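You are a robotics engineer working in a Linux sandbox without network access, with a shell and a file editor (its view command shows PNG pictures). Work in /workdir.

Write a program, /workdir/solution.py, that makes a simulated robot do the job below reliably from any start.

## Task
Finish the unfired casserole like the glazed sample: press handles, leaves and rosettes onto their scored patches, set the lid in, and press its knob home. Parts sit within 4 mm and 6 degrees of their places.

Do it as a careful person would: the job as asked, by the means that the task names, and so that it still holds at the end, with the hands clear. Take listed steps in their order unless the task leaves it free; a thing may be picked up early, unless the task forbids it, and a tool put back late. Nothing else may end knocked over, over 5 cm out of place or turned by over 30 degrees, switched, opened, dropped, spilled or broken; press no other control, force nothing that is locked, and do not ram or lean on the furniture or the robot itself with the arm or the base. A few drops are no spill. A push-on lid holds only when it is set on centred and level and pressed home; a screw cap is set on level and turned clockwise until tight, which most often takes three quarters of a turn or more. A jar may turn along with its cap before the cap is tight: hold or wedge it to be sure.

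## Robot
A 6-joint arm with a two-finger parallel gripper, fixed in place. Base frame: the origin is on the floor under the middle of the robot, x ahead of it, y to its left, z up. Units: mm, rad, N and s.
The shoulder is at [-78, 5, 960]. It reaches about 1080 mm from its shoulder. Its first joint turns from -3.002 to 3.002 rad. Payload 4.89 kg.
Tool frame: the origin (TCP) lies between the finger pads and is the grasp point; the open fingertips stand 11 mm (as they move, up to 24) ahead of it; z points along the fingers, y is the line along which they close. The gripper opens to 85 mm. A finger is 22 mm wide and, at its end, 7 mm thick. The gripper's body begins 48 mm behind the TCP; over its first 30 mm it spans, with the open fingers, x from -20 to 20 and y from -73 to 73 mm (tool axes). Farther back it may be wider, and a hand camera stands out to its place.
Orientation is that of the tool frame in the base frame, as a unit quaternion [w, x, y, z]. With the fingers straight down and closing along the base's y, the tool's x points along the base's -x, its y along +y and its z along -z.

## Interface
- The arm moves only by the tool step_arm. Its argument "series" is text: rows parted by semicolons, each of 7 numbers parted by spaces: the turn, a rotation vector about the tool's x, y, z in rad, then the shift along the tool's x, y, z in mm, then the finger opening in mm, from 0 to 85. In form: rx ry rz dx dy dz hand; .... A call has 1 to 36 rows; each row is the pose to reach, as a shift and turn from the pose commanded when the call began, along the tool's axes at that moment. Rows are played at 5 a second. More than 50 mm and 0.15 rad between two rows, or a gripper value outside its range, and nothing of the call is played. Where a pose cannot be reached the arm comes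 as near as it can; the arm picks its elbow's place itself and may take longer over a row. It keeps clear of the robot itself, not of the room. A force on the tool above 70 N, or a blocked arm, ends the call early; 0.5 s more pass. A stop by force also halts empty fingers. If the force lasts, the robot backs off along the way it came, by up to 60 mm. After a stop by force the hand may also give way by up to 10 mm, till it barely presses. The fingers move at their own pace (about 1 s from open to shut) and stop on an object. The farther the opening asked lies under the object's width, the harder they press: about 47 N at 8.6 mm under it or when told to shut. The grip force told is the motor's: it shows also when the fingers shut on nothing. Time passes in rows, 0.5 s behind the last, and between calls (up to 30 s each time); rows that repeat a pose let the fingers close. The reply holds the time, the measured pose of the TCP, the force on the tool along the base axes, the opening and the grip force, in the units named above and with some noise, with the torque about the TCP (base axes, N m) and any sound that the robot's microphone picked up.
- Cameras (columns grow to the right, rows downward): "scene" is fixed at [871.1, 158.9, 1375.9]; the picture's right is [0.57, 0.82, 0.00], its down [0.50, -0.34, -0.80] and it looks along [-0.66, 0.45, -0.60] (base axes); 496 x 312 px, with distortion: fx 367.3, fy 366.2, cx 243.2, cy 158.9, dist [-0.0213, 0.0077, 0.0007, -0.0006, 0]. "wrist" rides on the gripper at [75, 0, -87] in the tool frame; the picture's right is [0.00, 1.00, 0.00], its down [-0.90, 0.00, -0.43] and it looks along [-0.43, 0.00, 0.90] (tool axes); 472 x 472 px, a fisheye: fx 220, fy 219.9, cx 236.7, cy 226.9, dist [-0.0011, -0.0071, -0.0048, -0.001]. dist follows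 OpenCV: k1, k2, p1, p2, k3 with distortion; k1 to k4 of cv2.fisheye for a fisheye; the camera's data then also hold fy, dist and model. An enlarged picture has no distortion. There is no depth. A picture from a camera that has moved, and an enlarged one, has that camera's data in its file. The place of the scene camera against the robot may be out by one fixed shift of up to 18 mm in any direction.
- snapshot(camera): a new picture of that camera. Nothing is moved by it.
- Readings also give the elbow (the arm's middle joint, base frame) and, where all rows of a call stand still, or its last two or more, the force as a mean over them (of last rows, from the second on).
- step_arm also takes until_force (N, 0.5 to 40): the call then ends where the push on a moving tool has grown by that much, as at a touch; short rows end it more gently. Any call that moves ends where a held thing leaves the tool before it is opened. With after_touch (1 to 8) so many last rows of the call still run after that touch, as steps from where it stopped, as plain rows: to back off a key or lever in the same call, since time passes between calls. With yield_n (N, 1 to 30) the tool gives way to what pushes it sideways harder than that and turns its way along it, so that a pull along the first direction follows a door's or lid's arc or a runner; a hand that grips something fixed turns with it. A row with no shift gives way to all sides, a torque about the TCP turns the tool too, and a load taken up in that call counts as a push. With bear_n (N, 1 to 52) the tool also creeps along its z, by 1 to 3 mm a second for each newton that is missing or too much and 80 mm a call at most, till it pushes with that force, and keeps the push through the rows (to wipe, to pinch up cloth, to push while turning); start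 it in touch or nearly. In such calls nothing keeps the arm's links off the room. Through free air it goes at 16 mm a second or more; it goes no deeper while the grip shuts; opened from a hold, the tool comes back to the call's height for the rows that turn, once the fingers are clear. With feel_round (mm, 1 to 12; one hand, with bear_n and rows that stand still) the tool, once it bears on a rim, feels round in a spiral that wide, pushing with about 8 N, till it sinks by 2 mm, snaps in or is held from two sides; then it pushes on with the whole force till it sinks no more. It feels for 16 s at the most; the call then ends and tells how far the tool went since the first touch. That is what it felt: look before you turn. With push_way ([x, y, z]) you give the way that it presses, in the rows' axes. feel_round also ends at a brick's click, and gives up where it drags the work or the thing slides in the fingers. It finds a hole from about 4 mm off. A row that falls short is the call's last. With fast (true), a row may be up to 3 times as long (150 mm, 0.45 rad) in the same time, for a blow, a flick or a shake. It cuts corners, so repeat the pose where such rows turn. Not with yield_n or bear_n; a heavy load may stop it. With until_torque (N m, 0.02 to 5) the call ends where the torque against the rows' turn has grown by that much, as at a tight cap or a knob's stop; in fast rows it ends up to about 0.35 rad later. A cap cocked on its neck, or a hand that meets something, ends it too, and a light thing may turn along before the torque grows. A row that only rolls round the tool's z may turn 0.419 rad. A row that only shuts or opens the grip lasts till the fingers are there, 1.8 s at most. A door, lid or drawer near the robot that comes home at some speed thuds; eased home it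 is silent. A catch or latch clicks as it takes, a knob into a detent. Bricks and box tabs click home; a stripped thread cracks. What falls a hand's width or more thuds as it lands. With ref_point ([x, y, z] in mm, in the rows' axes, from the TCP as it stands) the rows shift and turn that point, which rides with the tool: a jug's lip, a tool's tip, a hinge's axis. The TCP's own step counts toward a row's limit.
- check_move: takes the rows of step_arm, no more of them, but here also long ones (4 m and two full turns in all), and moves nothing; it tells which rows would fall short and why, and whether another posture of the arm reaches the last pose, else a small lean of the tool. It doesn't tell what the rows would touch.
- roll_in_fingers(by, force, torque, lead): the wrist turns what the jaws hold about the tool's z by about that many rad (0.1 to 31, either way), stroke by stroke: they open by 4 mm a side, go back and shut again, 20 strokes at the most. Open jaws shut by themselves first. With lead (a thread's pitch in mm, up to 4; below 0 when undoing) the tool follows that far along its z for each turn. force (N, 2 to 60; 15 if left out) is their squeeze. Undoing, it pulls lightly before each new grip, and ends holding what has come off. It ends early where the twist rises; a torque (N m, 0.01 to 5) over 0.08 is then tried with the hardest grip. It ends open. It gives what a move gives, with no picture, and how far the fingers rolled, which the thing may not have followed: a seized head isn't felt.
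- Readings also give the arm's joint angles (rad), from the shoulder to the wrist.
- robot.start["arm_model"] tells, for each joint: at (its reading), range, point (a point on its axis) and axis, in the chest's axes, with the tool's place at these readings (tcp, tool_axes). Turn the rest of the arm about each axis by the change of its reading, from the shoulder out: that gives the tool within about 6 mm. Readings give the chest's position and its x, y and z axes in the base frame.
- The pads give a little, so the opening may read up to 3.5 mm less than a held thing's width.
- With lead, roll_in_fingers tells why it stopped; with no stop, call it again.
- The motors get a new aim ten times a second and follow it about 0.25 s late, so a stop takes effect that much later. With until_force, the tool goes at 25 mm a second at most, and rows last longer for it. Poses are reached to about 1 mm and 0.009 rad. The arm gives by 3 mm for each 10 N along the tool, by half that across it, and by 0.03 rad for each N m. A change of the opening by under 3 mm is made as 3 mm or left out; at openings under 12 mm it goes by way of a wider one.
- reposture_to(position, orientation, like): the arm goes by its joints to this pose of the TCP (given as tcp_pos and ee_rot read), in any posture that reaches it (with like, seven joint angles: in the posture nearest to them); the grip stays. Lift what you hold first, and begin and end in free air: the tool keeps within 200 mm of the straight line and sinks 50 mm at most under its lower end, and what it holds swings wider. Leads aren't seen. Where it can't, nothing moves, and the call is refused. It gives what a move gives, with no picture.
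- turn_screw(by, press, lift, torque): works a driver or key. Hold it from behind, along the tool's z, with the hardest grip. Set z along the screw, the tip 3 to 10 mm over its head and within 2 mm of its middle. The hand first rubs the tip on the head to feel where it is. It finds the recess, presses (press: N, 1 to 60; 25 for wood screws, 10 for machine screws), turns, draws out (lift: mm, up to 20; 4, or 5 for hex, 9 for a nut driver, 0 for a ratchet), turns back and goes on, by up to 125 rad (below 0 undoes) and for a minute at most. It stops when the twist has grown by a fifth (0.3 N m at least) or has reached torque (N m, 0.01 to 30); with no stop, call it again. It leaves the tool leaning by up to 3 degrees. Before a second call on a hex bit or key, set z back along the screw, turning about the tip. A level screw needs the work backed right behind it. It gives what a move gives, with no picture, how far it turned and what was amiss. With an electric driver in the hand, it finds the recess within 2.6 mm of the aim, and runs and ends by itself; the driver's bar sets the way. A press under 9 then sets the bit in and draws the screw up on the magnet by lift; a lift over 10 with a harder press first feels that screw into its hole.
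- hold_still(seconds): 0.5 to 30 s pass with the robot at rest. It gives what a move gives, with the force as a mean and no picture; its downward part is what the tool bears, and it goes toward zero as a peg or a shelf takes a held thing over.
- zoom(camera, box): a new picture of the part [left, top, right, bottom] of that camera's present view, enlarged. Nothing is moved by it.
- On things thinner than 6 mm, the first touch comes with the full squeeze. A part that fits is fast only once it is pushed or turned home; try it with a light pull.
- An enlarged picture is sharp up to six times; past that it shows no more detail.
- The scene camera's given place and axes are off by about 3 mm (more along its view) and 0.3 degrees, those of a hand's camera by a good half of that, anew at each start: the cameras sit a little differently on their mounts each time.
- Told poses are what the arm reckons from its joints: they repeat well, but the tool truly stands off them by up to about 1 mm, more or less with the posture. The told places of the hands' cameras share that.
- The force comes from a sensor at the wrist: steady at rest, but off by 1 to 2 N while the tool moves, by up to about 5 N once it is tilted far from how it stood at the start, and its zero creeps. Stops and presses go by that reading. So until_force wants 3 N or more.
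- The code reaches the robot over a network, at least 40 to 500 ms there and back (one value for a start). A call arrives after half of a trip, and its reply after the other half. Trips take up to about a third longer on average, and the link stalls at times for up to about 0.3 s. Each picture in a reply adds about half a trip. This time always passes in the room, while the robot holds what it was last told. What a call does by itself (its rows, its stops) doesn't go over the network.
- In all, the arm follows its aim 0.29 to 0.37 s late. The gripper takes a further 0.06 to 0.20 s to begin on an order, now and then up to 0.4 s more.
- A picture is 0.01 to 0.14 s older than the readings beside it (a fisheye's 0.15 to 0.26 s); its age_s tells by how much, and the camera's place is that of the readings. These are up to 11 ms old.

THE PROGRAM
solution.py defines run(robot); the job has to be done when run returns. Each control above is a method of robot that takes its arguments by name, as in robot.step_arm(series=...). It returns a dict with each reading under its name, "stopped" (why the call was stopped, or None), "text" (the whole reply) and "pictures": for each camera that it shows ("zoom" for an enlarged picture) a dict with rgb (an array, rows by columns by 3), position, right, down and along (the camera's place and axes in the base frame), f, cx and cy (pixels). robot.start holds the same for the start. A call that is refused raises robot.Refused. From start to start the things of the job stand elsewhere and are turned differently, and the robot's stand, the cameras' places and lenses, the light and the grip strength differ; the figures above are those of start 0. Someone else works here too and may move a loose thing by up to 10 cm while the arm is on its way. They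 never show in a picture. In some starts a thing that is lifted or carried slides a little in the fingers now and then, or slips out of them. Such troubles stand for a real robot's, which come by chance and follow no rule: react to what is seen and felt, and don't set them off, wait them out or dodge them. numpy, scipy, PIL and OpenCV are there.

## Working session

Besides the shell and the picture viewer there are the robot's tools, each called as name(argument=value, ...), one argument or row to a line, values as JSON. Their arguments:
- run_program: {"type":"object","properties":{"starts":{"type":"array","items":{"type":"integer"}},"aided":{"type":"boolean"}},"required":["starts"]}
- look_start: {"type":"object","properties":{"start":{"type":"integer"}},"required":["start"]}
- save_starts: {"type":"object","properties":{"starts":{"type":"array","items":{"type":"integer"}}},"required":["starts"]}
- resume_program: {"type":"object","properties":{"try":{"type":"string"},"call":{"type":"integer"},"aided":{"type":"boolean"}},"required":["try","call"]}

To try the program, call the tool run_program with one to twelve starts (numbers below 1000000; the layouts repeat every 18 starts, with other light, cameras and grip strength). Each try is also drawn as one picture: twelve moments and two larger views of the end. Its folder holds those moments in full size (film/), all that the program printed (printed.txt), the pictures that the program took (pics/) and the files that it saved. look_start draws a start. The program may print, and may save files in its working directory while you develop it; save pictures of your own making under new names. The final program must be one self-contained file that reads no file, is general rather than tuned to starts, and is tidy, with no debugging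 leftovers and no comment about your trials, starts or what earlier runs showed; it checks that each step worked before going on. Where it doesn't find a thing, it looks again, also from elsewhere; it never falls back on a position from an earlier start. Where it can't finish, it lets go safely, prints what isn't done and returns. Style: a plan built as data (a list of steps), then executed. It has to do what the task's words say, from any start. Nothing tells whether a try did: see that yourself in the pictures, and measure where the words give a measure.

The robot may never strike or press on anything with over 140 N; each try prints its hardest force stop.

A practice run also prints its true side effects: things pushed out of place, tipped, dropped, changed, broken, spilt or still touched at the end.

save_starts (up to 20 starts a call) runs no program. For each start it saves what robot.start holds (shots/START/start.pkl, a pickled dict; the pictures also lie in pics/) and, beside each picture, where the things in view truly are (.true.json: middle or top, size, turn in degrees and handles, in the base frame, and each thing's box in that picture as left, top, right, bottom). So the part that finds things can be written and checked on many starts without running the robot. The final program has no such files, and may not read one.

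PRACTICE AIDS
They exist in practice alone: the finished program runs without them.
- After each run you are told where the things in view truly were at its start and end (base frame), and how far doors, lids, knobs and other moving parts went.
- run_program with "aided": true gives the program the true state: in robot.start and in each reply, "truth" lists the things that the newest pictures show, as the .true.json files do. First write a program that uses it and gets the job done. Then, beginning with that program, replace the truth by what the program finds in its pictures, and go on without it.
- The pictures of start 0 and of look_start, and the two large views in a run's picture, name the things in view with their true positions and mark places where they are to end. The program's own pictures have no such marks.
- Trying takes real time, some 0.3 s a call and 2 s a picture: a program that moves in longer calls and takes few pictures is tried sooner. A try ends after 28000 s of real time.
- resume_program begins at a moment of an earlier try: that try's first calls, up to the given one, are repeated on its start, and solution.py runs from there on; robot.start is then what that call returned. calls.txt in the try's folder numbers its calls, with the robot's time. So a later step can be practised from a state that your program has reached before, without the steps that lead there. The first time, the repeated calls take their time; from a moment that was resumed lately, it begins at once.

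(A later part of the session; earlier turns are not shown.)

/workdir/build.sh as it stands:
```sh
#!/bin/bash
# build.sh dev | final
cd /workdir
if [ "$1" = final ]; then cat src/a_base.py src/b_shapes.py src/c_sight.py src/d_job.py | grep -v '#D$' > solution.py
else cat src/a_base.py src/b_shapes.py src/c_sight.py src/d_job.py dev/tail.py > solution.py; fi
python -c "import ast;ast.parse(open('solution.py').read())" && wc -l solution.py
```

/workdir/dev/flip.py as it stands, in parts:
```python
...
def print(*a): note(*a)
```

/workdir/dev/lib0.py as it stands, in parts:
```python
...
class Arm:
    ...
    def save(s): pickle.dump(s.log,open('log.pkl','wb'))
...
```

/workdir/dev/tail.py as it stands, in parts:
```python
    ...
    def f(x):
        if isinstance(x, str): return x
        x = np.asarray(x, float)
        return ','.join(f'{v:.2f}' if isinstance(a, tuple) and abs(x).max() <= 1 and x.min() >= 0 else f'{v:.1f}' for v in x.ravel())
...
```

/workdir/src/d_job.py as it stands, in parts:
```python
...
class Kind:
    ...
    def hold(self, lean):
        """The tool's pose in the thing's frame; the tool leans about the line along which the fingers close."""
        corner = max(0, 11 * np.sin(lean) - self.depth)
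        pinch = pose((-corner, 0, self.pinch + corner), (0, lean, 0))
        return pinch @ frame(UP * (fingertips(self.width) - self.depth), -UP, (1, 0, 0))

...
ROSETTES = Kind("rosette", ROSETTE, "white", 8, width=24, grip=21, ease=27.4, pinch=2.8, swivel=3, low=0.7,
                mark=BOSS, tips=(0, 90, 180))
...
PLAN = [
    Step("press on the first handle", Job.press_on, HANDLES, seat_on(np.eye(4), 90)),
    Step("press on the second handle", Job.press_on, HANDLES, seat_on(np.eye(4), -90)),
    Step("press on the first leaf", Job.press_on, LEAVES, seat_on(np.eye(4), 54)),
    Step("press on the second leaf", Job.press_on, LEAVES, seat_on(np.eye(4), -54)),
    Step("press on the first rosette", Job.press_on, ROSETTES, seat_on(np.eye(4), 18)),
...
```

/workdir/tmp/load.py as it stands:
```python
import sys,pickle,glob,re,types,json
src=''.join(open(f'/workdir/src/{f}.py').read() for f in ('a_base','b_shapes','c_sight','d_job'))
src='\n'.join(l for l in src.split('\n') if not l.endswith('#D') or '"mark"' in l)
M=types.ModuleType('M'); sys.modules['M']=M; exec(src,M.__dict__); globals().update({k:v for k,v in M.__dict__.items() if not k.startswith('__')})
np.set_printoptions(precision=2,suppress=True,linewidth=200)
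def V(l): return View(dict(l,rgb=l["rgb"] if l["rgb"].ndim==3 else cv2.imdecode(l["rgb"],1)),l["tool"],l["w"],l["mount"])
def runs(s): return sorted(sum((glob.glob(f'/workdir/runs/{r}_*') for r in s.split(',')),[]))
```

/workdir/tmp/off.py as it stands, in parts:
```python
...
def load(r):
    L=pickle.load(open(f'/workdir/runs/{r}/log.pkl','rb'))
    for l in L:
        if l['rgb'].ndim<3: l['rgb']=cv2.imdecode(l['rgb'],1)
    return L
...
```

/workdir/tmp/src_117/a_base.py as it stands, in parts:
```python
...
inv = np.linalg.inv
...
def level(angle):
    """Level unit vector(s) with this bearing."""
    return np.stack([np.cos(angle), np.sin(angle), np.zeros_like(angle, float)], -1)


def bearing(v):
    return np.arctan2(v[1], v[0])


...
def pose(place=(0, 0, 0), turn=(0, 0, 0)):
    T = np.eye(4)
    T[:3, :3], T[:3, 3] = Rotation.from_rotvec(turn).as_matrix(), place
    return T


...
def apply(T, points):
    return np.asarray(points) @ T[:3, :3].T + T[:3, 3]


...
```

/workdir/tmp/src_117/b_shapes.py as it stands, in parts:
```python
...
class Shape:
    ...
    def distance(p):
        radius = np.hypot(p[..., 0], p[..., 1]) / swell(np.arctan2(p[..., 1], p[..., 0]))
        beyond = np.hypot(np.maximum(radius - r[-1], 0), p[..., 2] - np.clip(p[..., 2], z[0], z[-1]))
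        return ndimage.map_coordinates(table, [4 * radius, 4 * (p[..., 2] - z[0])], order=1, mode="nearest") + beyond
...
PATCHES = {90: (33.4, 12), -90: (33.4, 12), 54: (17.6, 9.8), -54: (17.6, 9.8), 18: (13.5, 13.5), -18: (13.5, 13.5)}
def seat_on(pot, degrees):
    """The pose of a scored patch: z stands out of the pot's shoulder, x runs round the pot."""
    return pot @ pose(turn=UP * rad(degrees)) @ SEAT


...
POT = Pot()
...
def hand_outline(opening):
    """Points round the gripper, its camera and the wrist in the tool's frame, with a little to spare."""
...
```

run_program(
  starts=[128,137,93,42],
  aided=true,
)

```text
start 128: the program ran to its end; ended at 939 s after 287 calls; force stops 0; side effects: cas rosette1 is still touched; picture: runs/129_start128/film.png
truly, at the start (base frame, mm): loop handle middle [603.0, 555.0, 780.0], turned 45.0 degrees; loop handle middle [659.0, 499.0, 780.0], turned 45.0 degrees; clay leaf middle [546.0, 499.0, 769.0], turned -45.0 degrees; clay leaf middle [603.0, 442.0, 769.0], turned -45.0 degrees; clay rosette middle [490.0, 442.0, 769.0], turned -45.0 degrees; clay rosette middle [546.0, 386.0, 769.0], turned -45.0 degrees; knobless lid middle [229.0, 756.0, 757.0], turned -74.0 degrees; clay knob middle [130.0, 658.0, 754.0], turned 113.0 degrees; white witness cone middle [33.0, 768.0, 774.0], turned -45.0 degrees; pink witness cone middle [58.0, 794.0, 774.0], turned -45.0 degrees; dark cone rack middle [57.0, 792.0, 748.0], turned 45.0 degrees
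truly, at the end (base frame, mm): loop handle middle [447.0, 529.0, 843.0], turned 44.0 degrees; loop handle middle [311.0, 670.0, 844.0], turned 44.0 degrees; clay leaf middle [546.0, 499.0, 769.0], turned -45.0 degrees; clay leaf middle [603.0, 442.0, 769.0], turned -45.0 degrees; clay rosette middle [490.0, 442.0, 769.0], turned -45.0 degrees; clay rosette middle [320.0, 494.0, 865.0], turned -119.0 degrees; knobless lid middle [229.0, 756.0, 757.0], turned -74.0 degrees; clay knob middle [130.0, 658.0, 754.0], turned 113.0 degrees; unfired casserole middle [378.0, 599.0, 803.0], turned -46.0 degrees; slate slab middle [575.0, 470.0, 752.0], turned -45.0 degrees; dark cone rack middle [57.0, 792.0, 748.0], turned 45.0 degrees
truly, parts that move: brown carton left top flap turns from 90 (shut) to 0 (open) degrees: 0 at the start, 0 to 0 on the way, 0 at the end; brown carton left wall turns from 90 (shut) to 0 (open) degrees: 2 at the start, 2 to 2 on the way, 2 at the end
t 605 [] F,noise,max,walk [5.4 0.7 1.2 1. ] last [5.4 0.5 0.8 1. ] lean 0 cam -1.0 sq 19.7

start 137: the program ran to its end; ended at 936 s after 293 calls; force stops 0; side effects: cas rosette0 is still touched; picture: runs/129_start137/film.png
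truly, at the start (base frame, mm): loop handle middle [449.0, 622.0, 780.0], turned 45.0 degrees; loop handle middle [507.0, 566.0, 780.0], turned 45.0 degrees; clay leaf middle [393.0, 565.0, 769.0], turned -45.0 degrees; clay leaf middle [450.0, 509.0, 769.0], turned -45.0 degrees; clay rosette middle [337.0, 508.0, 769.0], turned -45.0 degrees; clay rosette middle [394.0, 452.0, 769.0], turned -45.0 degrees; knobless lid middle [66.0, 824.0, 757.0], turned -137.0 degrees; clay knob middle [231.0, 955.0, 754.0], turned -113.0 degrees
truly, at the end (base frame, mm): loop handle middle [201.0, 774.0, 844.0], turned 46.0 degrees; loop handle middle [343.0, 639.0, 843.0], turned 46.0 degrees; clay leaf middle [393.0, 565.0, 769.0], turned -45.0 degrees; clay leaf middle [450.0, 509.0, 769.0], turned -45.0 degrees; clay rosette middle [220.0, 600.0, 862.0], turned 79.0 degrees; clay rosette middle [394.0, 452.0, 769.0], turned -45.0 degrees; knobless lid middle [66.0, 824.0, 757.0], turned -137.0 degrees; clay knob middle [231.0, 955.0, 754.0], turned -113.0 degrees; unfired casserole middle [271.0, 706.0, 803.0], turned -44.0 degrees; slate slab middle [422.0, 537.0, 752.0], turned -45.0 degrees; white witness cone middle [-73.0, 874.0, 774.0], turned -45.0 degrees; pink witness cone middle [-48.0, 900.0, 774.0], turned -45.0 degrees; yellow witness cone middle [-22.0, 925.0, 774.0], turned -45.0 degrees; dark cone rack middle [-49.0, 898.0, 748.0], turned 45.0 degrees
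truly, parts that move: brown carton left top flap turns from 90 (shut) to 0 (open) degrees: 0 at the start, 0 to 0 on the way, 0 at the end; brown carton left wall turns from 90 (shut) to 0 (open) degrees: 2 at the start, 2 to 2 on the way, 2 at the end
t 605 [] F,noise,max,walk [5.4 0.9 1.9 1. ] last [5.2 1.  2.1 1.4] lean 0 cam 1.0 sq 18.6

start 93: the program ran to its end; ended at 894 s after 291 calls; force stops 0; side effects: cas rosette0 is still touched; picture: runs/129_start93/film.png
truly, at the start (base frame, mm): loop handle middle [491.0, 531.0, 780.0], turned 47.0 degrees; loop handle middle [549.0, 476.0, 780.0], turned 47.0 degrees; clay leaf middle [436.0, 473.0, 769.0], turned -43.0 degrees; clay leaf middle [494.0, 418.0, 769.0], turned -43.0 degrees; clay rosette middle [381.0, 414.0, 769.0], turned -43.0 degrees; clay rosette middle [439.0, 360.0, 769.0], turned -43.0 degrees; knobless lid middle [178.0, 781.0, 757.0], turned 127.0 degrees; clay knob middle [242.0, 463.0, 754.0], turned 2.0 degrees; unfired casserole middle [315.0, 605.0, 803.0], turned -45.0 degrees; pink witness cone middle [-13.0, 794.0, 774.0], turned -45.0 degrees; white witness cone middle [-38.0, 768.0, 774.0], turned -45.0 degrees; yellow witness cone middle [13.0, 819.0, 774.0], turned -45.0 degrees; dark cone rack middle [-14.0, 792.0, 748.0], turned 45.0 degrees; slate slab middle [465.0, 445.0, 752.0], turned -43.0 degrees; glazed sample middle [456.0, 916.0, 929.0], turned -45.0 degrees
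truly, at the end (base frame, mm): loop handle middle [380.0, 531.0, 843.0], turned 46.0 degrees; loop handle middle [235.0, 665.0, 843.0], turned 47.0 degrees; clay leaf middle [436.0, 473.0, 769.0], turned -43.0 degrees; clay leaf middle [494.0, 418.0, 769.0], turned -43.0 degrees; clay rosette middle [255.0, 490.0, 864.0], turned 66.0 degrees; clay rosette middle [439.0, 360.0, 769.0], turned -43.0 degrees; knobless lid middle [178.0, 781.0, 757.0], turned 127.0 degrees; clay knob middle [242.0, 463.0, 754.0], turned 2.0 degrees; unfired casserole middle [307.0, 598.0, 803.0], turned -43.0 degrees; slate slab middle [465.0, 445.0, 752.0], turned -43.0 degrees; white witness cone middle [-38.0, 768.0, 774.0], turned -45.0 degrees; pink witness cone middle [-13.0, 794.0, 774.0], turned -45.0 degrees; yellow witness cone middle [13.0, 819.0, 774.0], turned -45.0 degrees; dark cone rack middle [-14.0, 792.0, 748.0], turned 45.0 degrees
truly, parts that move: brown carton left top flap turns from 90 (shut) to 0 (open) degrees: 0 at the start, 0 to 0 on the way, 0 at the end
t 605 [] F,noise,max,walk [5.9 0.9 1.6 1.1] last [6.1 0.8 1.9 1.4] lean 0 cam 1.0 sq 16.5

start 42: the program ran to its end; ended at 901 s after 301 calls; force stops 0; side effects: cas rosette0 is still touched; picture: runs/129_start42/film.png
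truly, at the start (base frame, mm): loop handle middle [346.0, 592.0, 780.0], turned 49.0 degrees; loop handle middle [407.0, 540.0, 780.0], turned 49.0 degrees; clay leaf middle [294.0, 531.0, 769.0], turned -41.0 degrees; clay leaf middle [355.0, 479.0, 769.0], turned -41.0 degrees; clay rosette middle [242.0, 471.0, 769.0], turned -41.0 degrees; clay rosette middle [303.0, 418.0, 769.0], turned -41.0 degrees; knobless lid middle [75.0, 887.0, 757.0], turned 58.0 degrees; clay knob middle [-133.0, 759.0, 754.0], turned -142.0 degrees; slate slab middle [325.0, 505.0, 752.0], turned -41.0 degrees; red tape gun middle [491.0, 342.0, 769.0], turned 55.0 degrees; unfired casserole middle [173.0, 675.0, 803.0], turned -45.0 degrees
truly, at the end (base frame, mm): loop handle middle [236.0, 602.0, 843.0], turned 48.0 degrees; loop handle middle [90.0, 733.0, 844.0], turned 47.0 degrees; clay leaf middle [294.0, 531.0, 769.0], turned -41.0 degrees; clay leaf middle [355.0, 479.0, 769.0], turned -41.0 degrees; clay rosette middle [114.0, 558.0, 864.0], turned 67.0 degrees; clay rosette middle [303.0, 418.0, 769.0], turned -41.0 degrees; knobless lid middle [75.0, 887.0, 757.0], turned 58.0 degrees; clay knob middle [-133.0, 759.0, 754.0], turned -142.0 degrees; unfired casserole middle [163.0, 667.0, 803.0], turned -42.0 degrees; slate slab middle [325.0, 505.0, 752.0], turned -41.0 degrees; white witness cone middle [-179.0, 839.0, 774.0], turned -45.0 degrees; pink witness cone middle [-154.0, 864.0, 774.0], turned -45.0 degrees; dark cone rack middle [-156.0, 863.0, 748.0], turned 45.0 degrees; yellow witness cone middle [-129.0, 890.0, 774.0], turned -45.0 degrees; red tape gun middle [491.0, 342.0, 769.0], turned 55.0 degrees
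truly, parts that move: brown carton left top flap turns from 90 (shut) to 0 (open) degrees: 0 at the start, 0 to 0 on the way, 0 at the end; brown carton left wall turns from 90 (shut) to 0 (open) degrees: 2 at the start, 2 to 2 on the way, 2 at the end
t 605 [] F,noise,max,walk [5.8 0.9 1.8 1.3] last [5.7 0.3 1.9 1. ] lean 0 cam 1.0 sq 17.9
```

```bash
cd /workdir; ./build.sh final; cd tmp; cat > jolt.py <<'EOF'
from load import *
from multiprocessing import Pool
def one(r):
    L=pickle.load(open(r+'/log.pkl','rb')); out=[]
    for i,l in enumerate(L[:-5]):
        if not l['tag'].startswith('press_on') or not L[i+1]['tag'].startswith('look_at_patch touch'): continue
        P=lambda k:[f for f in L[k]['fits'] if f[0]=='POT'][-1][1]
        try: p0,p1,p2=P(i),P(i+1),P(i+3); name,part=[f for f in L[i+2]['fits'] if f[0]!='POT'][0][:2]
        except Exception: continue
        tool=L[i+1]['tool']; b=np.degrees(bearing(apply(inv(p1),part[:3,3]))); deg=min(PATCHES,key=lambda d:abs(d-b)); S=seat_on(p1,deg)
        rad_=level(bearing(S[:3,2])); d=(p1-p0)[:3,3]; e=(p2-p1)[:3,3]; o=apply(inv(S),part[:3,3]); z=S[:3,:3].T@tool[:3,2]
        eased=L[i+3]['tag'].startswith('look_at_patch stick')
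        out.append([abs(deg),d@rad_,d@S[:3,0]*np.sign(tool[:3,0]@S[:3,0]),e@rad_ if eased else np.nan,o[0],o[1],np.degrees(z[0]),np.degrees(z[1]),int(r.split('start')[1]),deg])
    return out
with Pool(6) as p: X=np.array(sum(p.map(one,runs('078,079,087,093,094,117')),[]))
np.save('jolt.npy',X)
for k in (90,54,18):
    Y=X[X[:,0]==k]; print(k,len(Y)); print(np.nanpercentile(Y[:,1:8],[3,25,50,75,97],axis=0))
    Z=Y[~np.isnan(Y[:,3])]; t=Z[:,1]+Z[:,3]; print(' total',np.percentile(t,[3,25,50,75,97]),'corr',[round(np.corrcoef(t,v)[0,1],2) for v in (abs(Z[:,4]),Z[:,5],abs(Z[:,6]),Z[:,7])])
print(X[(X[:,0]==18)&np.isin(X[:,8],(42,102,93))])
EOF
python jolt.py
```

```text
1486 solution.py
90 128
[[ -0.38  -0.29  -0.15  -1.81  -1.03 -15.01  -0.27]
 [  0.02  -0.09   0.17  -0.63  -0.39  -9.66  -0.14]
 [  0.25   0.1    0.42  -0.07   0.04  -0.25  -0.03]
 [  0.58   0.25   0.71   0.75   0.29   0.13   0.09]
 [  1.03   0.72   1.54   2.11   0.9    0.54   0.25]]
 total [-0.19  0.35  0.72  1.27  1.77] corr [np.float64(0.13), np.float64(-0.23), np.float64(0.49), np.float64(0.13)]
54 122
[[-0.3  -0.35 -0.11 -1.05 -1.26 -0.47 -0.31]
 [ 0.03 -0.1   0.16 -0.47 -0.53 -0.13 -0.1 ]
 [ 0.22  0.08  0.34  0.04 -0.17  0.1   0.01]
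 [ 0.48  0.19  0.51  0.74  0.24  0.26  0.14]
 [ 0.9   0.47  1.01  1.53  1.25  0.54  0.32]]
 total [-0.2   0.33  0.61  0.95  1.62] corr [np.float64(0.08), np.float64(-0.1), np.float64(-0.12), np.float64(-0.12)]
18 123
[[-0.4  -0.35 -1.09 -1.6  -1.59 -0.69 -0.35]
 [ 0.01 -0.1  -0.14 -0.72 -1.   -0.31 -0.1 ]
 [ 0.21  0.04  0.12 -0.1  -0.5  -0.08 -0.02]
 [ 0.39  0.17  0.31  0.69 -0.08  0.17  0.08]
 [ 0.75  0.46  0.78  1.91  0.77  0.65  0.24]]
 total [-0.82  0.02  0.3   0.56  1.02] corr [np.float64(0.04), np.float64(-0.08), np.float64(0.03), np.float64(0.09)]
[[ 18.     0.4    0.09  -1.22  -0.2   -0.34  -0.33  -0.16  42.    18.  ]
 [ 18.     0.3    0.24    nan  -1.71  -0.01  -0.01   0.25  42.   -18.  ]
 [ 18.     0.3    0.15  -0.19  -0.75   0.17   0.48   0.09 102.    18.  ]
 [ 18.     0.08   0.02  -0.12  -0.53  -0.46  -0.3   -0.16 102.   -18.  ]
 [ 18.     0.44  -0.24   0.12   0.48  -1.     0.35  -0.05  93.    18.  ]
 [ 18.     0.02   0.32   0.59   0.12  -1.    -0.87   0.03  93.   -18.  ]]
```

```bash
cd /workdir/tmp; python - <<'EOF'
from load import *
R=np.load('/workdir/runs/126_start128/R.npy'); print(np.round(R[:,8],1)); print(np.corrcoef(R.T)[1])
k=ROSETTES
for y in (-2,-1.4,-0.7,0,0.7):
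    print(y,[ (w,round(POT.distance(apply(PLAN[4].seat@pose((0,y,0))@k.hold(0),hand_outline(w))).min(),1)) for w in (24,27.4)])
H=hand_outline(24); d=POT.distance(apply(PLAN[4].seat@pose((0,-.7,0))@k.hold(0),H)); i=np.argsort(d)[:8]; print(np.c_[H[i],d[i]])
EOF
```

```text
[ 0.4  0.4  0.1  0.1 -0.  -0.   0.6  0.2  0.2 -0.4  0.2  0.4 -0.1 -0.2 -0.2 -0.6 -0.3 -0.6 -0.2 -0.1 -0.9 -0.1 -0.1 -1.  -0.3 -1.1 -0.4 -0.7 -0.6 -1.  -0.5 -1.3 -0.7 -1.  -1.1 -1.2 -1.3 -1.6 -1.2
 -1.1 -1.1 -0.9 -1.3 -1.5 -1.3 -0.9 -1.1 -1.5 -1.4 -1.4 -1.3 -1.  -1.3 -1.6 -1.7 -1.3 -1.6 -1.5 -1.9 -1.4]
[-0.09  1.    0.3   0.06 -0.08 -0.15 -0.06 -0.1  -0.17]
-2 [(24, np.float64(3.0)), (27.4, np.float64(1.8))]
-1.4 [(24, np.float64(2.5)), (27.4, np.float64(1.5))]
-0.7 [(24, np.float64(1.9)), (27.4, np.float64(0.9))]
0 [(24, np.float64(1.5)), (27.4, np.float64(0.3))]
0.7 [(24, np.float64(1.1)), (27.4, np.float64(-0.4))]
[[  0.   -26.09  12.2    1.92]
 [  0.   -23.73  16.2    2.5 ]
 [-11.   -26.09  12.2    2.67]
 [ 11.   -26.09  12.2    2.67]
 [  0.   -19.    24.2    2.94]
 [ 11.   -23.73  16.2    3.14]
 [-11.   -23.73  16.2    3.14]
 [-11.   -19.    24.2    3.67]]
```

```bash
cd /workdir && cmp solution.py tmp/final_118.py && echo SAME_final; for d in $(ls -d runs/* | sort -V | tail -20); do if [ -f $d/solution.py ]; then cmp -s solution.py $d/solution.py && echo "$d same" || echo "$d differs"; fi; done; wc -l solution.py; python -m py_compile solution.py && echo compiles; grep -nE "open\(|np\.load|imwrite|imread|pickle|truth|\.save\(" solution.py; echo ---; grep -niE "#.*(start [0-9]|trial|earlier run|debug|todo)" solution.py; sed -n 1,60p solution.py
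```

```text
SAME_final
runs/118_start131 same
runs/119_start128 differs
runs/120_start128 differs
runs/121_start128 differs
runs/122_start128 differs
runs/123_start128 differs
runs/124_start128 differs
runs/125_start128 differs
runs/126_start128 differs
runs/127_start132 same
runs/127_start133 same
runs/127_start134 same
runs/127_start135 same
runs/127_start136 same
runs/127_start137 same
runs/128_start137 differs
runs/129_start42 differs
runs/129_start93 differs
runs/129_start128 differs
runs/129_start137 differs
1486 solution.py
compiles
---
"""Finish the unfired casserole: press on handles, leaves and rosettes, set the lid in, press its knob home.

Lengths are in mm, angles in rad unless said otherwise, and poses are 4 x 4 matrices in the base frame.
"""
from contextlib import suppress
from dataclasses import dataclass, replace
from itertools import islice, product

import cv2
import numpy as np
from scipy import ndimage
from scipy.spatial.transform import Rotation

# ---------------------------------------------------------------- geometry

UP = np.array([0.0, 0.0, 1.0])
inv = np.linalg.inv
norm = np.linalg.norm
rad = np.radians


def unit(v):
    v = np.asarray(v, float)
    return v / norm(v, axis=-1, keepdims=True)


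def level(angle):
    """Level unit vector(s) with this bearing."""
    return np.stack([np.cos(angle), np.sin(angle), np.zeros_like(angle, float)], -1)


def bearing(v):
    return np.arctan2(v[1], v[0])


def wrap(angle, period=2 * np.pi):
    return (angle + period / 2) % period - period / 2


def pose(place=(0, 0, 0), turn=(0, 0, 0)):
    T = np.eye(4)
    T[:3, :3], T[:3, 3] = Rotation.from_rotvec(turn).as_matrix(), place
    return T


def frame(place, z, x):
    """The pose at place with this z axis, and its x axis as near to x as can be."""
    z = unit(z)
    y = unit(np.cross(z, x))
    T = pose(place)
    T[:3, :3] = np.column_stack([np.cross(y, z), y, z])
    return T


def moved(T, shift):
    return pose(shift) @ T


def at_height(T, z):
    return moved(T, UP * (z - T[2, 3]))
```

run_program(
  starts=[5001,5002,5003,5004,5005,5006,5007,5008,5009,5010],
)

```text
start 5001: the program ran to its end; ended at 1678 s after 689 calls; force stops 0; side effects: none; picture: runs/130_start5001/film.png
truly, at the start (base frame, mm): loop handle middle [558.0, 583.0, 780.0], turned 46.0 degrees; loop handle middle [615.0, 527.0, 780.0], turned 46.0 degrees; clay leaf middle [502.0, 525.0, 769.0], turned -44.0 degrees; clay leaf middle [559.0, 470.0, 769.0], turned -44.0 degrees; clay rosette middle [446.0, 468.0, 769.0], turned -44.0 degrees; clay rosette middle [504.0, 412.0, 769.0], turned -44.0 degrees; knobless lid middle [162.0, 774.0, 757.0], turned 59.0 degrees; clay knob middle [311.0, 534.0, 754.0], turned -57.0 degrees; slate slab middle [531.0, 497.0, 752.0], turned -44.0 degrees; red tape gun middle [704.0, 342.0, 769.0], turned 55.0 degrees
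truly, at the end (base frame, mm): loop handle middle [453.0, 606.0, 844.0], turned 45.0 degrees; loop handle middle [314.0, 744.0, 844.0], turned 45.0 degrees; clay leaf middle [398.0, 586.0, 837.0], turned -170.0 degrees; clay leaf middle [294.0, 688.0, 836.0], turned 82.0 degrees; clay rosette middle [343.0, 593.0, 835.0], turned 63.0 degrees; clay rosette middle [327.0, 561.0, 744.0], turned 53.0 degrees; knobless lid middle [162.0, 774.0, 757.0], turned 59.0 degrees; clay knob middle [311.0, 533.0, 754.0], turned -58.0 degrees; unfired casserole middle [383.0, 674.0, 803.0], turned -44.0 degrees; white witness cone middle [33.0, 839.0, 774.0], turned -45.0 degrees; pink witness cone middle [58.0, 864.0, 774.0], turned -45.0 degrees; dark cone rack middle [57.0, 863.0, 748.0], turned 45.0 degrees; yellow witness cone middle [84.0, 890.0, 774.0], turned -45.0 degrees
truly, parts that move: brown carton left wall turns from 90 (shut) to 0 (open) degrees: 2 at the start, 2 to 2 on the way, 2 at the end; brown carton left bottom flap turns from 90 (shut) to 0 (open) degrees: 0 at the start, 0 to 0 on the way, 0 at the end; brown carton front bottom flap turns from 90 (shut) to 0 (open) degrees: 0 at the start, 0 to 0 on the way, 0 at the end
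press on the first rosette: it slipped out of the fingers
press on the second rosette: the rosette is not where it was
press on the second rosette: the fingers met something beside the rosette
press on the second rosette: the fingers met something beside the rosette
press on the second rosette: the fingers met something beside the rosette
press on the second rosette: the fingers met something beside the rosette
press on the second rosette: the fingers met something beside the rosette
press on the second rosette: no loose rosette was found
press on the second rosette: no loose rosette was found
Not done: press on the second rosette; set the lid in; press the knob home

start 5002: the program ran to its end; ended at 562 s after 284 calls; force stops 0; side effects: none; picture: runs/130_start5002/film.png
truly, at the start (base frame, mm): loop handle middle [410.0, 578.0, 780.0], turned 45.0 degrees; loop handle middle [467.0, 521.0, 780.0], turned 45.0 degrees; clay leaf middle [354.0, 521.0, 769.0], turned -45.0 degrees; clay leaf middle [410.0, 465.0, 769.0], turned -45.0 degrees; clay rosette middle [297.0, 465.0, 769.0], turned -45.0 degrees; clay rosette middle [353.0, 408.0, 769.0], turned -45.0 degrees; knobless lid middle [76.0, 831.0, 757.0], turned -4.0 degrees; clay knob middle [58.0, 649.0, 754.0], turned -123.0 degrees; white witness cone middle [-109.0, 839.0, 774.0], turned -45.0 degrees
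truly, at the end (base frame, mm): loop handle middle [173.0, 745.0, 843.0], turned 45.0 degrees; loop handle middle [312.0, 605.0, 843.0], turned 45.0 degrees; clay leaf middle [256.0, 585.0, 836.0], turned -171.0 degrees; clay leaf middle [152.0, 688.0, 836.0], turned -99.0 degrees; clay rosette middle [200.0, 594.0, 835.0], turned 63.0 degrees; clay rosette middle [161.0, 632.0, 835.0], turned 28.0 degrees; knobless lid middle [242.0, 674.0, 873.0], turned -19.0 degrees; clay knob middle [242.0, 674.0, 893.0], turned -138.0 degrees; unfired casserole middle [242.0, 675.0, 803.0], turned -45.0 degrees; slate slab middle [382.0, 493.0, 752.0], turned -45.0 degrees; glazed sample middle [385.0, 986.0, 929.0], turned -45.0 degrees
truly, parts that move: brown carton left top flap turns from 90 (shut) to 0 (open) degrees: 0 at the start, 0 to 0 on the way, 0 at the end; brown carton left wall turns from 90 (shut) to 0 (open) degrees: 2 at the start, 2 to 2 on the way, 2 at the end
The casserole is finished.

start 5003: the program ran to its end; ended at 534 s after 271 calls; force stops 0; side effects: none; picture: runs/130_start5003/film.png
truly, at the start (base frame, mm): loop handle middle [508.0, 531.0, 780.0], turned 48.0 degrees; loop handle middle [567.0, 477.0, 780.0], turned 48.0 degrees; clay leaf middle [454.0, 472.0, 769.0], turned -42.0 degrees; clay leaf middle [513.0, 418.0, 769.0], turned -42.0 degrees; clay rosette middle [400.0, 413.0, 769.0], turned -42.0 degrees; clay rosette middle [459.0, 359.0, 769.0], turned -42.0 degrees; knobless lid middle [253.0, 905.0, 757.0], turned 64.0 degrees; clay knob middle [187.0, 683.0, 754.0], turned -138.0 degrees; unfired casserole middle [350.0, 640.0, 803.0], turned -45.0 degrees; slate slab middle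 [484.0, 445.0, 752.0], turned -42.0 degrees; white witness cone middle [-3.0, 803.0, 774.0], turned -45.0 degrees
truly, at the end (base frame, mm): loop handle middle [416.0, 569.0, 843.0], turned 45.0 degrees; loop handle middle [278.0, 709.0, 843.0], turned 45.0 degrees; clay leaf middle [258.0, 654.0, 836.0], turned -99.0 degrees; clay leaf middle [361.0, 551.0, 836.0], turned 9.0 degrees; clay rosette middle [305.0, 559.0, 836.0], turned 62.0 degrees; clay rosette middle [266.0, 598.0, 835.0], turned 28.0 degrees; knobless lid middle [346.0, 639.0, 873.0], turned 48.0 degrees; clay knob middle [346.0, 639.0, 893.0], turned -93.0 degrees; unfired casserole middle [347.0, 640.0, 803.0], turned -45.0 degrees; slate slab middle [484.0, 445.0, 752.0], turned -42.0 degrees; glazed sample middle [491.0, 951.0, 929.0], turned -45.0 degrees
truly, parts that move: brown carton left wall turns from 90 (shut) to 0 (open) degrees: 2 at the start, 2 to 2 on the way, 2 at the end; brown carton left bottom flap turns from 90 (shut) to 0 (open) degrees: 0 at the start, 0 to 0 on the way, 0 at the end; brown carton front bottom flap turns from 90 (shut) to 0 (open) degrees: 0 at the start, 0 to 0 on the way, 0 at the end
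The casserole is finished.

start 5004: the program ran to its end; ended at 564 s after 317 calls; force stops 0; side effects: none; picture: runs/130_start5004/film.png
truly, at the start (base frame, mm): loop handle middle [552.0, 565.0, 780.0], turned 46.0 degrees; loop handle middle [609.0, 509.0, 780.0], turned 46.0 degrees; clay leaf middle [496.0, 508.0, 769.0], turned -44.0 degrees; clay leaf middle [553.0, 452.0, 769.0], turned -44.0 degrees; clay rosette middle [440.0, 451.0, 769.0], turned -44.0 degrees; clay rosette middle [497.0, 395.0, 769.0], turned -44.0 degrees; knobless lid middle [312.0, 963.0, 757.0], turned -47.0 degrees; clay knob middle [166.0, 647.0, 754.0], turned -64.0 degrees; slate slab middle [525.0, 480.0, 752.0], turned -44.0 degrees
truly, at the end (base frame, mm): loop handle middle [309.0, 744.0, 844.0], turned 46.0 degrees; loop handle middle [450.0, 608.0, 844.0], turned 46.0 degrees; clay leaf middle [291.0, 688.0, 836.0], turned -98.0 degrees; clay leaf middle [396.0, 587.0, 836.0], turned 10.0 degrees; clay rosette middle [341.0, 594.0, 835.0], turned 64.0 degrees; clay rosette middle [301.0, 633.0, 836.0], turned 28.0 degrees; knobless lid middle [380.0, 675.0, 873.0], turned -60.0 degrees; clay knob middle [380.0, 675.0, 893.0], turned -78.0 degrees; unfired casserole middle [380.0, 676.0, 803.0], turned -44.0 degrees; slate slab middle [525.0, 480.0, 752.0], turned -44.0 degrees; glazed sample middle [527.0, 986.0, 929.0], turned -45.0 degrees
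truly, parts that move: brown carton left top flap turns from 90 (shut) to 0 (open) degrees: 0 at the start, 0 to 0 on the way, 0 at the end; brown carton left wall turns from 90 (shut) to 0 (open) degrees: 2 at the start, 2 to 2 on the way, 2 at the end; brown carton front top flap turns from 90 (shut) to 0 (open) degrees: 0 at the start, 0 to 0 on the way, 0 at the end; brown carton left bottom flap turns from 90 (shut) to 0 (open) degrees: 0 at the start, 0 to 0 on the way, 0 at the end; brown carton front bottom flap turns from 90 (shut) to 0 (open) degrees: 0 at the start, 0 to 0 on the way, 0 at the end
press the knob home: the knob is not where it was
The casserole is finished.

start 5005: the program ran to its end; ended at 703 s after 369 calls; force stops 0; side effects: none; picture: runs/130_start5005/film.png
truly, at the start (base frame, mm): loop handle middle [456.0, 619.0, 780.0], turned 45.0 degrees; loop handle middle [513.0, 562.0, 780.0], turned 45.0 degrees; clay leaf middle [400.0, 562.0, 769.0], turned -45.0 degrees; clay leaf middle [456.0, 506.0, 769.0], turned -45.0 degrees; clay rosette middle [343.0, 506.0, 769.0], turned -45.0 degrees; clay rosette middle [400.0, 449.0, 769.0], turned -45.0 degrees; knobless lid middle [158.0, 972.0, 757.0], turned 125.0 degrees; clay knob middle [91.0, 802.0, 754.0], turned 90.0 degrees; red tape gun middle [598.0, 377.0, 769.0], turned 55.0 degrees; brown carton left bottom flap middle [684.0, 140.0, 748.0], turned to 0.0 degrees (shut 90.0, open 0.0); brown carton left wall middle [739.0, 195.0, 748.0], turned to 2.0 degrees (shut 90.0, open 0.0); brown carton front bottom flap middle [699.0, 119.0, 742.0], turned to 0.0 degrees (shut 90.0, open 0.0); brown carton left top flap middle [794.0, 249.0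, 748.0], turned to 0.0 degrees (shut 90.0, open 0.0)
truly, at the end (base frame, mm): loop handle middle [342.0, 643.0, 843.0], turned 45.0 degrees; loop handle middle [202.0, 780.0, 844.0], turned 45.0 degrees; clay leaf middle [182.0, 724.0, 836.0], turned -100.0 degrees; clay leaf middle [286.0, 622.0, 836.0], turned -171.0 degrees; clay rosette middle [230.0, 630.0, 835.0], turned 64.0 degrees; clay rosette middle [191.0, 669.0, 836.0], turned 28.0 degrees; knobless lid middle [271.0, 711.0, 873.0], turned 110.0 degrees; clay knob middle [271.0, 711.0, 893.0], turned 75.0 degrees; unfired casserole middle [271.0, 711.0, 803.0], turned -45.0 degrees; slate slab middle [428.0, 534.0, 752.0], turned -45.0 degrees; glazed sample middle [421.0, 1022.0, 929.0], turned -45.0 degrees
truly, parts that move: brown carton left bottom flap turns from 90 (shut) to 0 (open) degrees: 0 at the start, 0 to 0 on the way, 0 at the end; brown carton left wall turns from 90 (shut) to 0 (open) degrees: 2 at the start, 2 to 2 on the way, 2 at the end; brown carton front bottom flap turns from 90 (shut) to 0 (open) degrees: 0 at the start, 0 to 0 on the way, 0 at the end; brown carton left top flap turns from 90 (shut) to 0 (open) degrees: 0 at the start, 0 to 0 on the way, 0 at the end
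press the knob home: the knob is not where it was
The casserole is finished.

start 5006: the program ran to its end; ended at 516 s after 280 calls; force stops 0; side effects: none; picture: runs/130_start5006/film.png
truly, at the start (base frame, mm): loop handle middle [603.0, 555.0, 780.0], turned 45.0 degrees; loop handle middle [659.0, 499.0, 780.0], turned 45.0 degrees; clay leaf middle [546.0, 499.0, 769.0], turned -45.0 degrees; clay leaf middle [603.0, 442.0, 769.0], turned -45.0 degrees; clay rosette middle [490.0, 442.0, 769.0], turned -45.0 degrees; clay rosette middle [546.0, 386.0, 769.0], turned -45.0 degrees; knobless lid middle [229.0, 756.0, 757.0], turned -74.0 degrees; clay knob middle [130.0, 658.0, 754.0], turned 113.0 degrees; brown carton left bottom flap middle [790.0, 34.0, 748.0], turned to 0.0 degrees (shut 90.0, open 0.0); red tape gun middle [704.0, 271.0, 769.0], turned 55.0 degrees; brown carton front bottom flap middle [805.0, 13.0, 742.0], turned to 0.0 degrees (shut 90.0, open 0.0); brown carton left wall middle [845.0, 88.0, 748.0], turned to 2.0 degrees (shut 90.0, open 0.0); brown carton middle [863.0, 71.0, 742.0], turned -45.0 degrees
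truly, at the end (base frame, mm): loop handle middle [453.0, 535.0, 843.0], turned 45.0 degrees; loop handle middle [314.0, 672.0, 844.0], turned 45.0 degrees; clay leaf middle [295.0, 617.0, 836.0], turned -99.0 degrees; clay leaf middle [397.0, 515.0, 836.0], turned 9.0 degrees; clay rosette middle [341.0, 523.0, 835.0], turned -117.0 degrees; clay rosette middle [303.0, 561.0, 835.0], turned 28.0 degrees; knobless lid middle [382.0, 602.0, 873.0], turned -89.0 degrees; clay knob middle [382.0, 602.0, 893.0], turned 99.0 degrees; unfired casserole middle [384.0, 604.0, 803.0], turned -45.0 degrees; slate slab middle [575.0, 470.0, 752.0], turned -45.0 degrees; glazed sample middle [527.0, 916.0, 929.0], turned -45.0 degrees
truly, parts that move: brown carton left bottom flap turns from 90 (shut) to 0 (open) degrees: 0 at the start, 0 to 0 on the way, 0 at the end; brown carton front bottom flap turns from 90 (shut) to 0 (open) degrees: 0 at the start, 0 to 0 on the way, 0 at the end; brown carton left wall turns from 90 (shut) to 0 (open) degrees: 2 at the start, 2 to 2 on the way, 2 at the end; brown carton left top flap turns from 90 (shut) to 0 (open) degrees: 0 at the start, 0 to 0 on the way, 0 at the end
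The casserole is finished.

start 5007: the program ran to its end; ended at 629 s after 303 calls; force stops 0; side effects: none; picture: runs/130_start5007/film.png
truly, at the start (base frame, mm): loop handle middle [491.0, 531.0, 780.0], turned 47.0 degrees; loop handle middle [549.0, 476.0, 780.0], turned 47.0 degrees; clay leaf middle [436.0, 473.0, 769.0], turned -43.0 degrees; clay leaf middle [494.0, 418.0, 769.0], turned -43.0 degrees; clay rosette middle [381.0, 414.0, 769.0], turned -43.0 degrees; clay rosette middle [439.0, 360.0, 769.0], turned -43.0 degrees; knobless lid middle [178.0, 781.0, 757.0], turned 127.0 degrees; clay knob middle [242.0, 463.0, 754.0], turned 2.0 degrees; slate slab middle [465.0, 445.0, 752.0], turned -43.0 degrees; red tape gun middle [633.0, 271.0, 769.0], turned 55.0 degrees
truly, at the end (base frame, mm): loop handle middle [380.0, 537.0, 844.0], turned 45.0 degrees; loop handle middle [241.0, 676.0, 843.0], turned 45.0 degrees; clay leaf middle [221.0, 620.0, 836.0], turned -99.0 degrees; clay leaf middle [324.0, 517.0, 836.0], turned 9.0 degrees; clay rosette middle [270.0, 525.0, 836.0], turned 63.0 degrees; clay rosette middle [230.0, 564.0, 836.0], turned 27.0 degrees; knobless lid middle [310.0, 606.0, 873.0], turned 113.0 degrees; clay knob middle [310.0, 606.0, 893.0], turned 18.0 degrees; unfired casserole middle [310.0, 606.0, 803.0], turned -45.0 degrees; slate slab middle [465.0, 445.0, 752.0], turned -43.0 degrees; glazed sample middle [456.0, 916.0, 929.0], turned -45.0 degrees
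truly, parts that move: brown carton left top flap turns from 90 (shut) to 0 (open) degrees: 0 at the start, 0 to 0 on the way, 0 at the end; brown carton left wall turns from 90 (shut) to 0 (open) degrees: 2 at the start, 2 to 2 on the way, 2 at the end; brown carton left bottom flap turns from 90 (shut) to 0 (open) degrees: 0 at the start, 0 to 0 on the way, 0 at the end
The casserole is finished.

start 5008: the program ran to its end; ended at 720 s after 368 calls; force stops 0; side effects: none; picture: runs/130_start5008/film.png
truly, at the start (base frame, mm): loop handle middle [580.0, 536.0, 780.0], turned 41.0 degrees; loop handle middle [631.0, 475.0, 780.0], turned 41.0 degrees; clay leaf middle [519.0, 484.0, 769.0], turned -49.0 degrees; clay leaf middle [571.0, 423.0, 769.0], turned -49.0 degrees; clay rosette middle [458.0, 432.0, 769.0], turned -49.0 degrees; clay rosette middle [510.0, 371.0, 769.0], turned -49.0 degrees; knobless lid middle [273.0, 820.0, 757.0], turned -163.0 degrees; clay knob middle [195.0, 584.0, 754.0], turned -146.0 degrees; slate slab middle [545.0, 453.0, 752.0], turned -49.0 degrees; unfired casserole middle [385.0, 605.0, 803.0], turned -45.0 degrees; red tape gun middle [704.0, 271.0, 769.0], turned 55.0 degrees
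truly, at the end (base frame, mm): loop handle middle [308.0, 674.0, 844.0], turned 45.0 degrees; loop handle middle [448.0, 537.0, 843.0], turned 45.0 degrees; clay leaf middle [392.0, 517.0, 836.0], turned -171.0 degrees; clay leaf middle [289.0, 619.0, 837.0], turned 82.0 degrees; clay rosette middle [336.0, 525.0, 835.0], turned -118.0 degrees; clay rosette middle [298.0, 564.0, 836.0], turned 27.0 degrees; knobless lid middle [378.0, 607.0, 873.0], turned -178.0 degrees; clay knob middle [378.0, 607.0, 893.0], turned -161.0 degrees; unfired casserole middle [378.0, 606.0, 803.0], turned -45.0 degrees; slate slab middle [545.0, 453.0, 752.0], turned -49.0 degrees; glazed sample middle [527.0, 916.0, 929.0], turned -45.0 degrees
truly, parts that move: brown carton left top flap turns from 90 (shut) to 0 (open) degrees: 0 at the start, 0 to 0 on the way, 0 at the end; brown carton left wall turns from 90 (shut) to 0 (open) degrees: 2 at the start, 2 to 2 on the way, 2 at the end; brown carton left bottom flap turns from 90 (shut) to 0 (open) degrees: 0 at the start, 0 to 0 on the way, 0 at the end
The casserole is finished.

start 5009: the program ran to its end; ended at 556 s after 279 calls; force stops 0; side effects: none; picture: runs/130_start5009/film.png
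truly, at the start (base frame, mm): loop handle middle [559.0, 577.0, 780.0], turned 45.0 degrees; loop handle middle [615.0, 521.0, 780.0], turned 45.0 degrees; clay leaf middle [502.0, 521.0, 769.0], turned -45.0 degrees; clay leaf middle [558.0, 464.0, 769.0], turned -45.0 degrees; clay rosette middle [445.0, 465.0, 769.0], turned -45.0 degrees; clay rosette middle [502.0, 408.0, 769.0], turned -45.0 degrees; knobless lid middle [204.0, 827.0, 757.0], turned -85.0 degrees; clay knob middle [282.0, 475.0, 754.0], turned -115.0 degrees; slate slab middle [530.0, 493.0, 752.0], turned -45.0 degrees; red tape gun middle [668.0, 306.0, 769.0], turned 55.0 degrees; unfired casserole middle [350.0, 640.0, 803.0], turned -45.0 degrees
truly, at the end (base frame, mm): loop handle middle [278.0, 710.0, 843.0], turned 45.0 degrees; loop handle middle [417.0, 571.0, 843.0], turned 45.0 degrees; clay leaf middle [258.0, 653.0, 836.0], turned -99.0 degrees; clay leaf middle [362.0, 551.0, 836.0], turned 9.0 degrees; clay rosette middle [306.0, 559.0, 835.0], turned 63.0 degrees; clay rosette middle [267.0, 599.0, 835.0], turned 28.0 degrees; knobless lid middle [349.0, 640.0, 873.0], turned -99.0 degrees; clay knob middle [349.0, 640.0, 893.0], turned -99.0 degrees; unfired casserole middle [348.0, 640.0, 803.0], turned -45.0 degrees; slate slab middle [530.0, 493.0, 752.0], turned -45.0 degrees; glazed sample middle [491.0, 951.0, 929.0], turned -45.0 degrees
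truly, parts that move: brown carton left top flap turns from 90 (shut) to 0 (open) degrees: 0 at the start, 0 to 0 on the way, 0 at the end; brown carton left wall turns from 90 (shut) to 0 (open) degrees: 2 at the start, 2 to 2 on the way, 2 at the end; brown carton left bottom flap turns from 90 (shut) to 0 (open) degrees: 0 at the start, 0 to 0 on the way, 0 at the end; brown carton front top flap turns from 90 (shut) to 0 (open) degrees: 0 at the start, 0 to 0 on the way, 0 at the end
The casserole is finished.

start 5010: the program ran to its end; ended at 823 s after 372 calls; force stops 0; side effects: none; picture: runs/130_start5010/film.png
truly, at the start (base frame, mm): loop handle middle [346.0, 592.0, 780.0], turned 49.0 degrees; loop handle middle [407.0, 540.0, 780.0], turned 49.0 degrees; clay leaf middle [294.0, 531.0, 769.0], turned -41.0 degrees; clay leaf middle [355.0, 479.0, 769.0], turned -41.0 degrees; clay rosette middle [242.0, 471.0, 769.0], turned -41.0 degrees; clay rosette middle [303.0, 418.0, 769.0], turned -41.0 degrees; knobless lid middle [75.0, 887.0, 757.0], turned 58.0 degrees; clay knob middle [-133.0, 759.0, 754.0], turned -142.0 degrees
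truly, at the end (base frame, mm): loop handle middle [99.0, 745.0, 845.0], turned 44.0 degrees; loop handle middle [237.0, 607.0, 844.0], turned 45.0 degrees; clay leaf middle [183.0, 587.0, 836.0], turned -170.0 degrees; clay leaf middle [79.0, 689.0, 836.0], turned -99.0 degrees; clay rosette middle [128.0, 595.0, 835.0], turned 64.0 degrees; clay rosette middle [88.0, 633.0, 835.0], turned 83.0 degrees; knobless lid middle [169.0, 677.0, 873.0], turned 43.0 degrees; clay knob middle [169.0, 677.0, 893.0], turned -161.0 degrees; unfired casserole middle [168.0, 676.0, 803.0], turned -45.0 degrees; slate slab middle [325.0, 505.0, 752.0], turned -41.0 degrees; glazed sample middle [315.0, 986.0, 929.0], turned -45.0 degrees
truly, parts that move: brown carton left wall turns from 90 (shut) to 0 (open) degrees: 2 at the start, 2 to 2 on the way, 2 at the end
press on the first rosette: it slipped out of the fingers
The casserole is finished.
```

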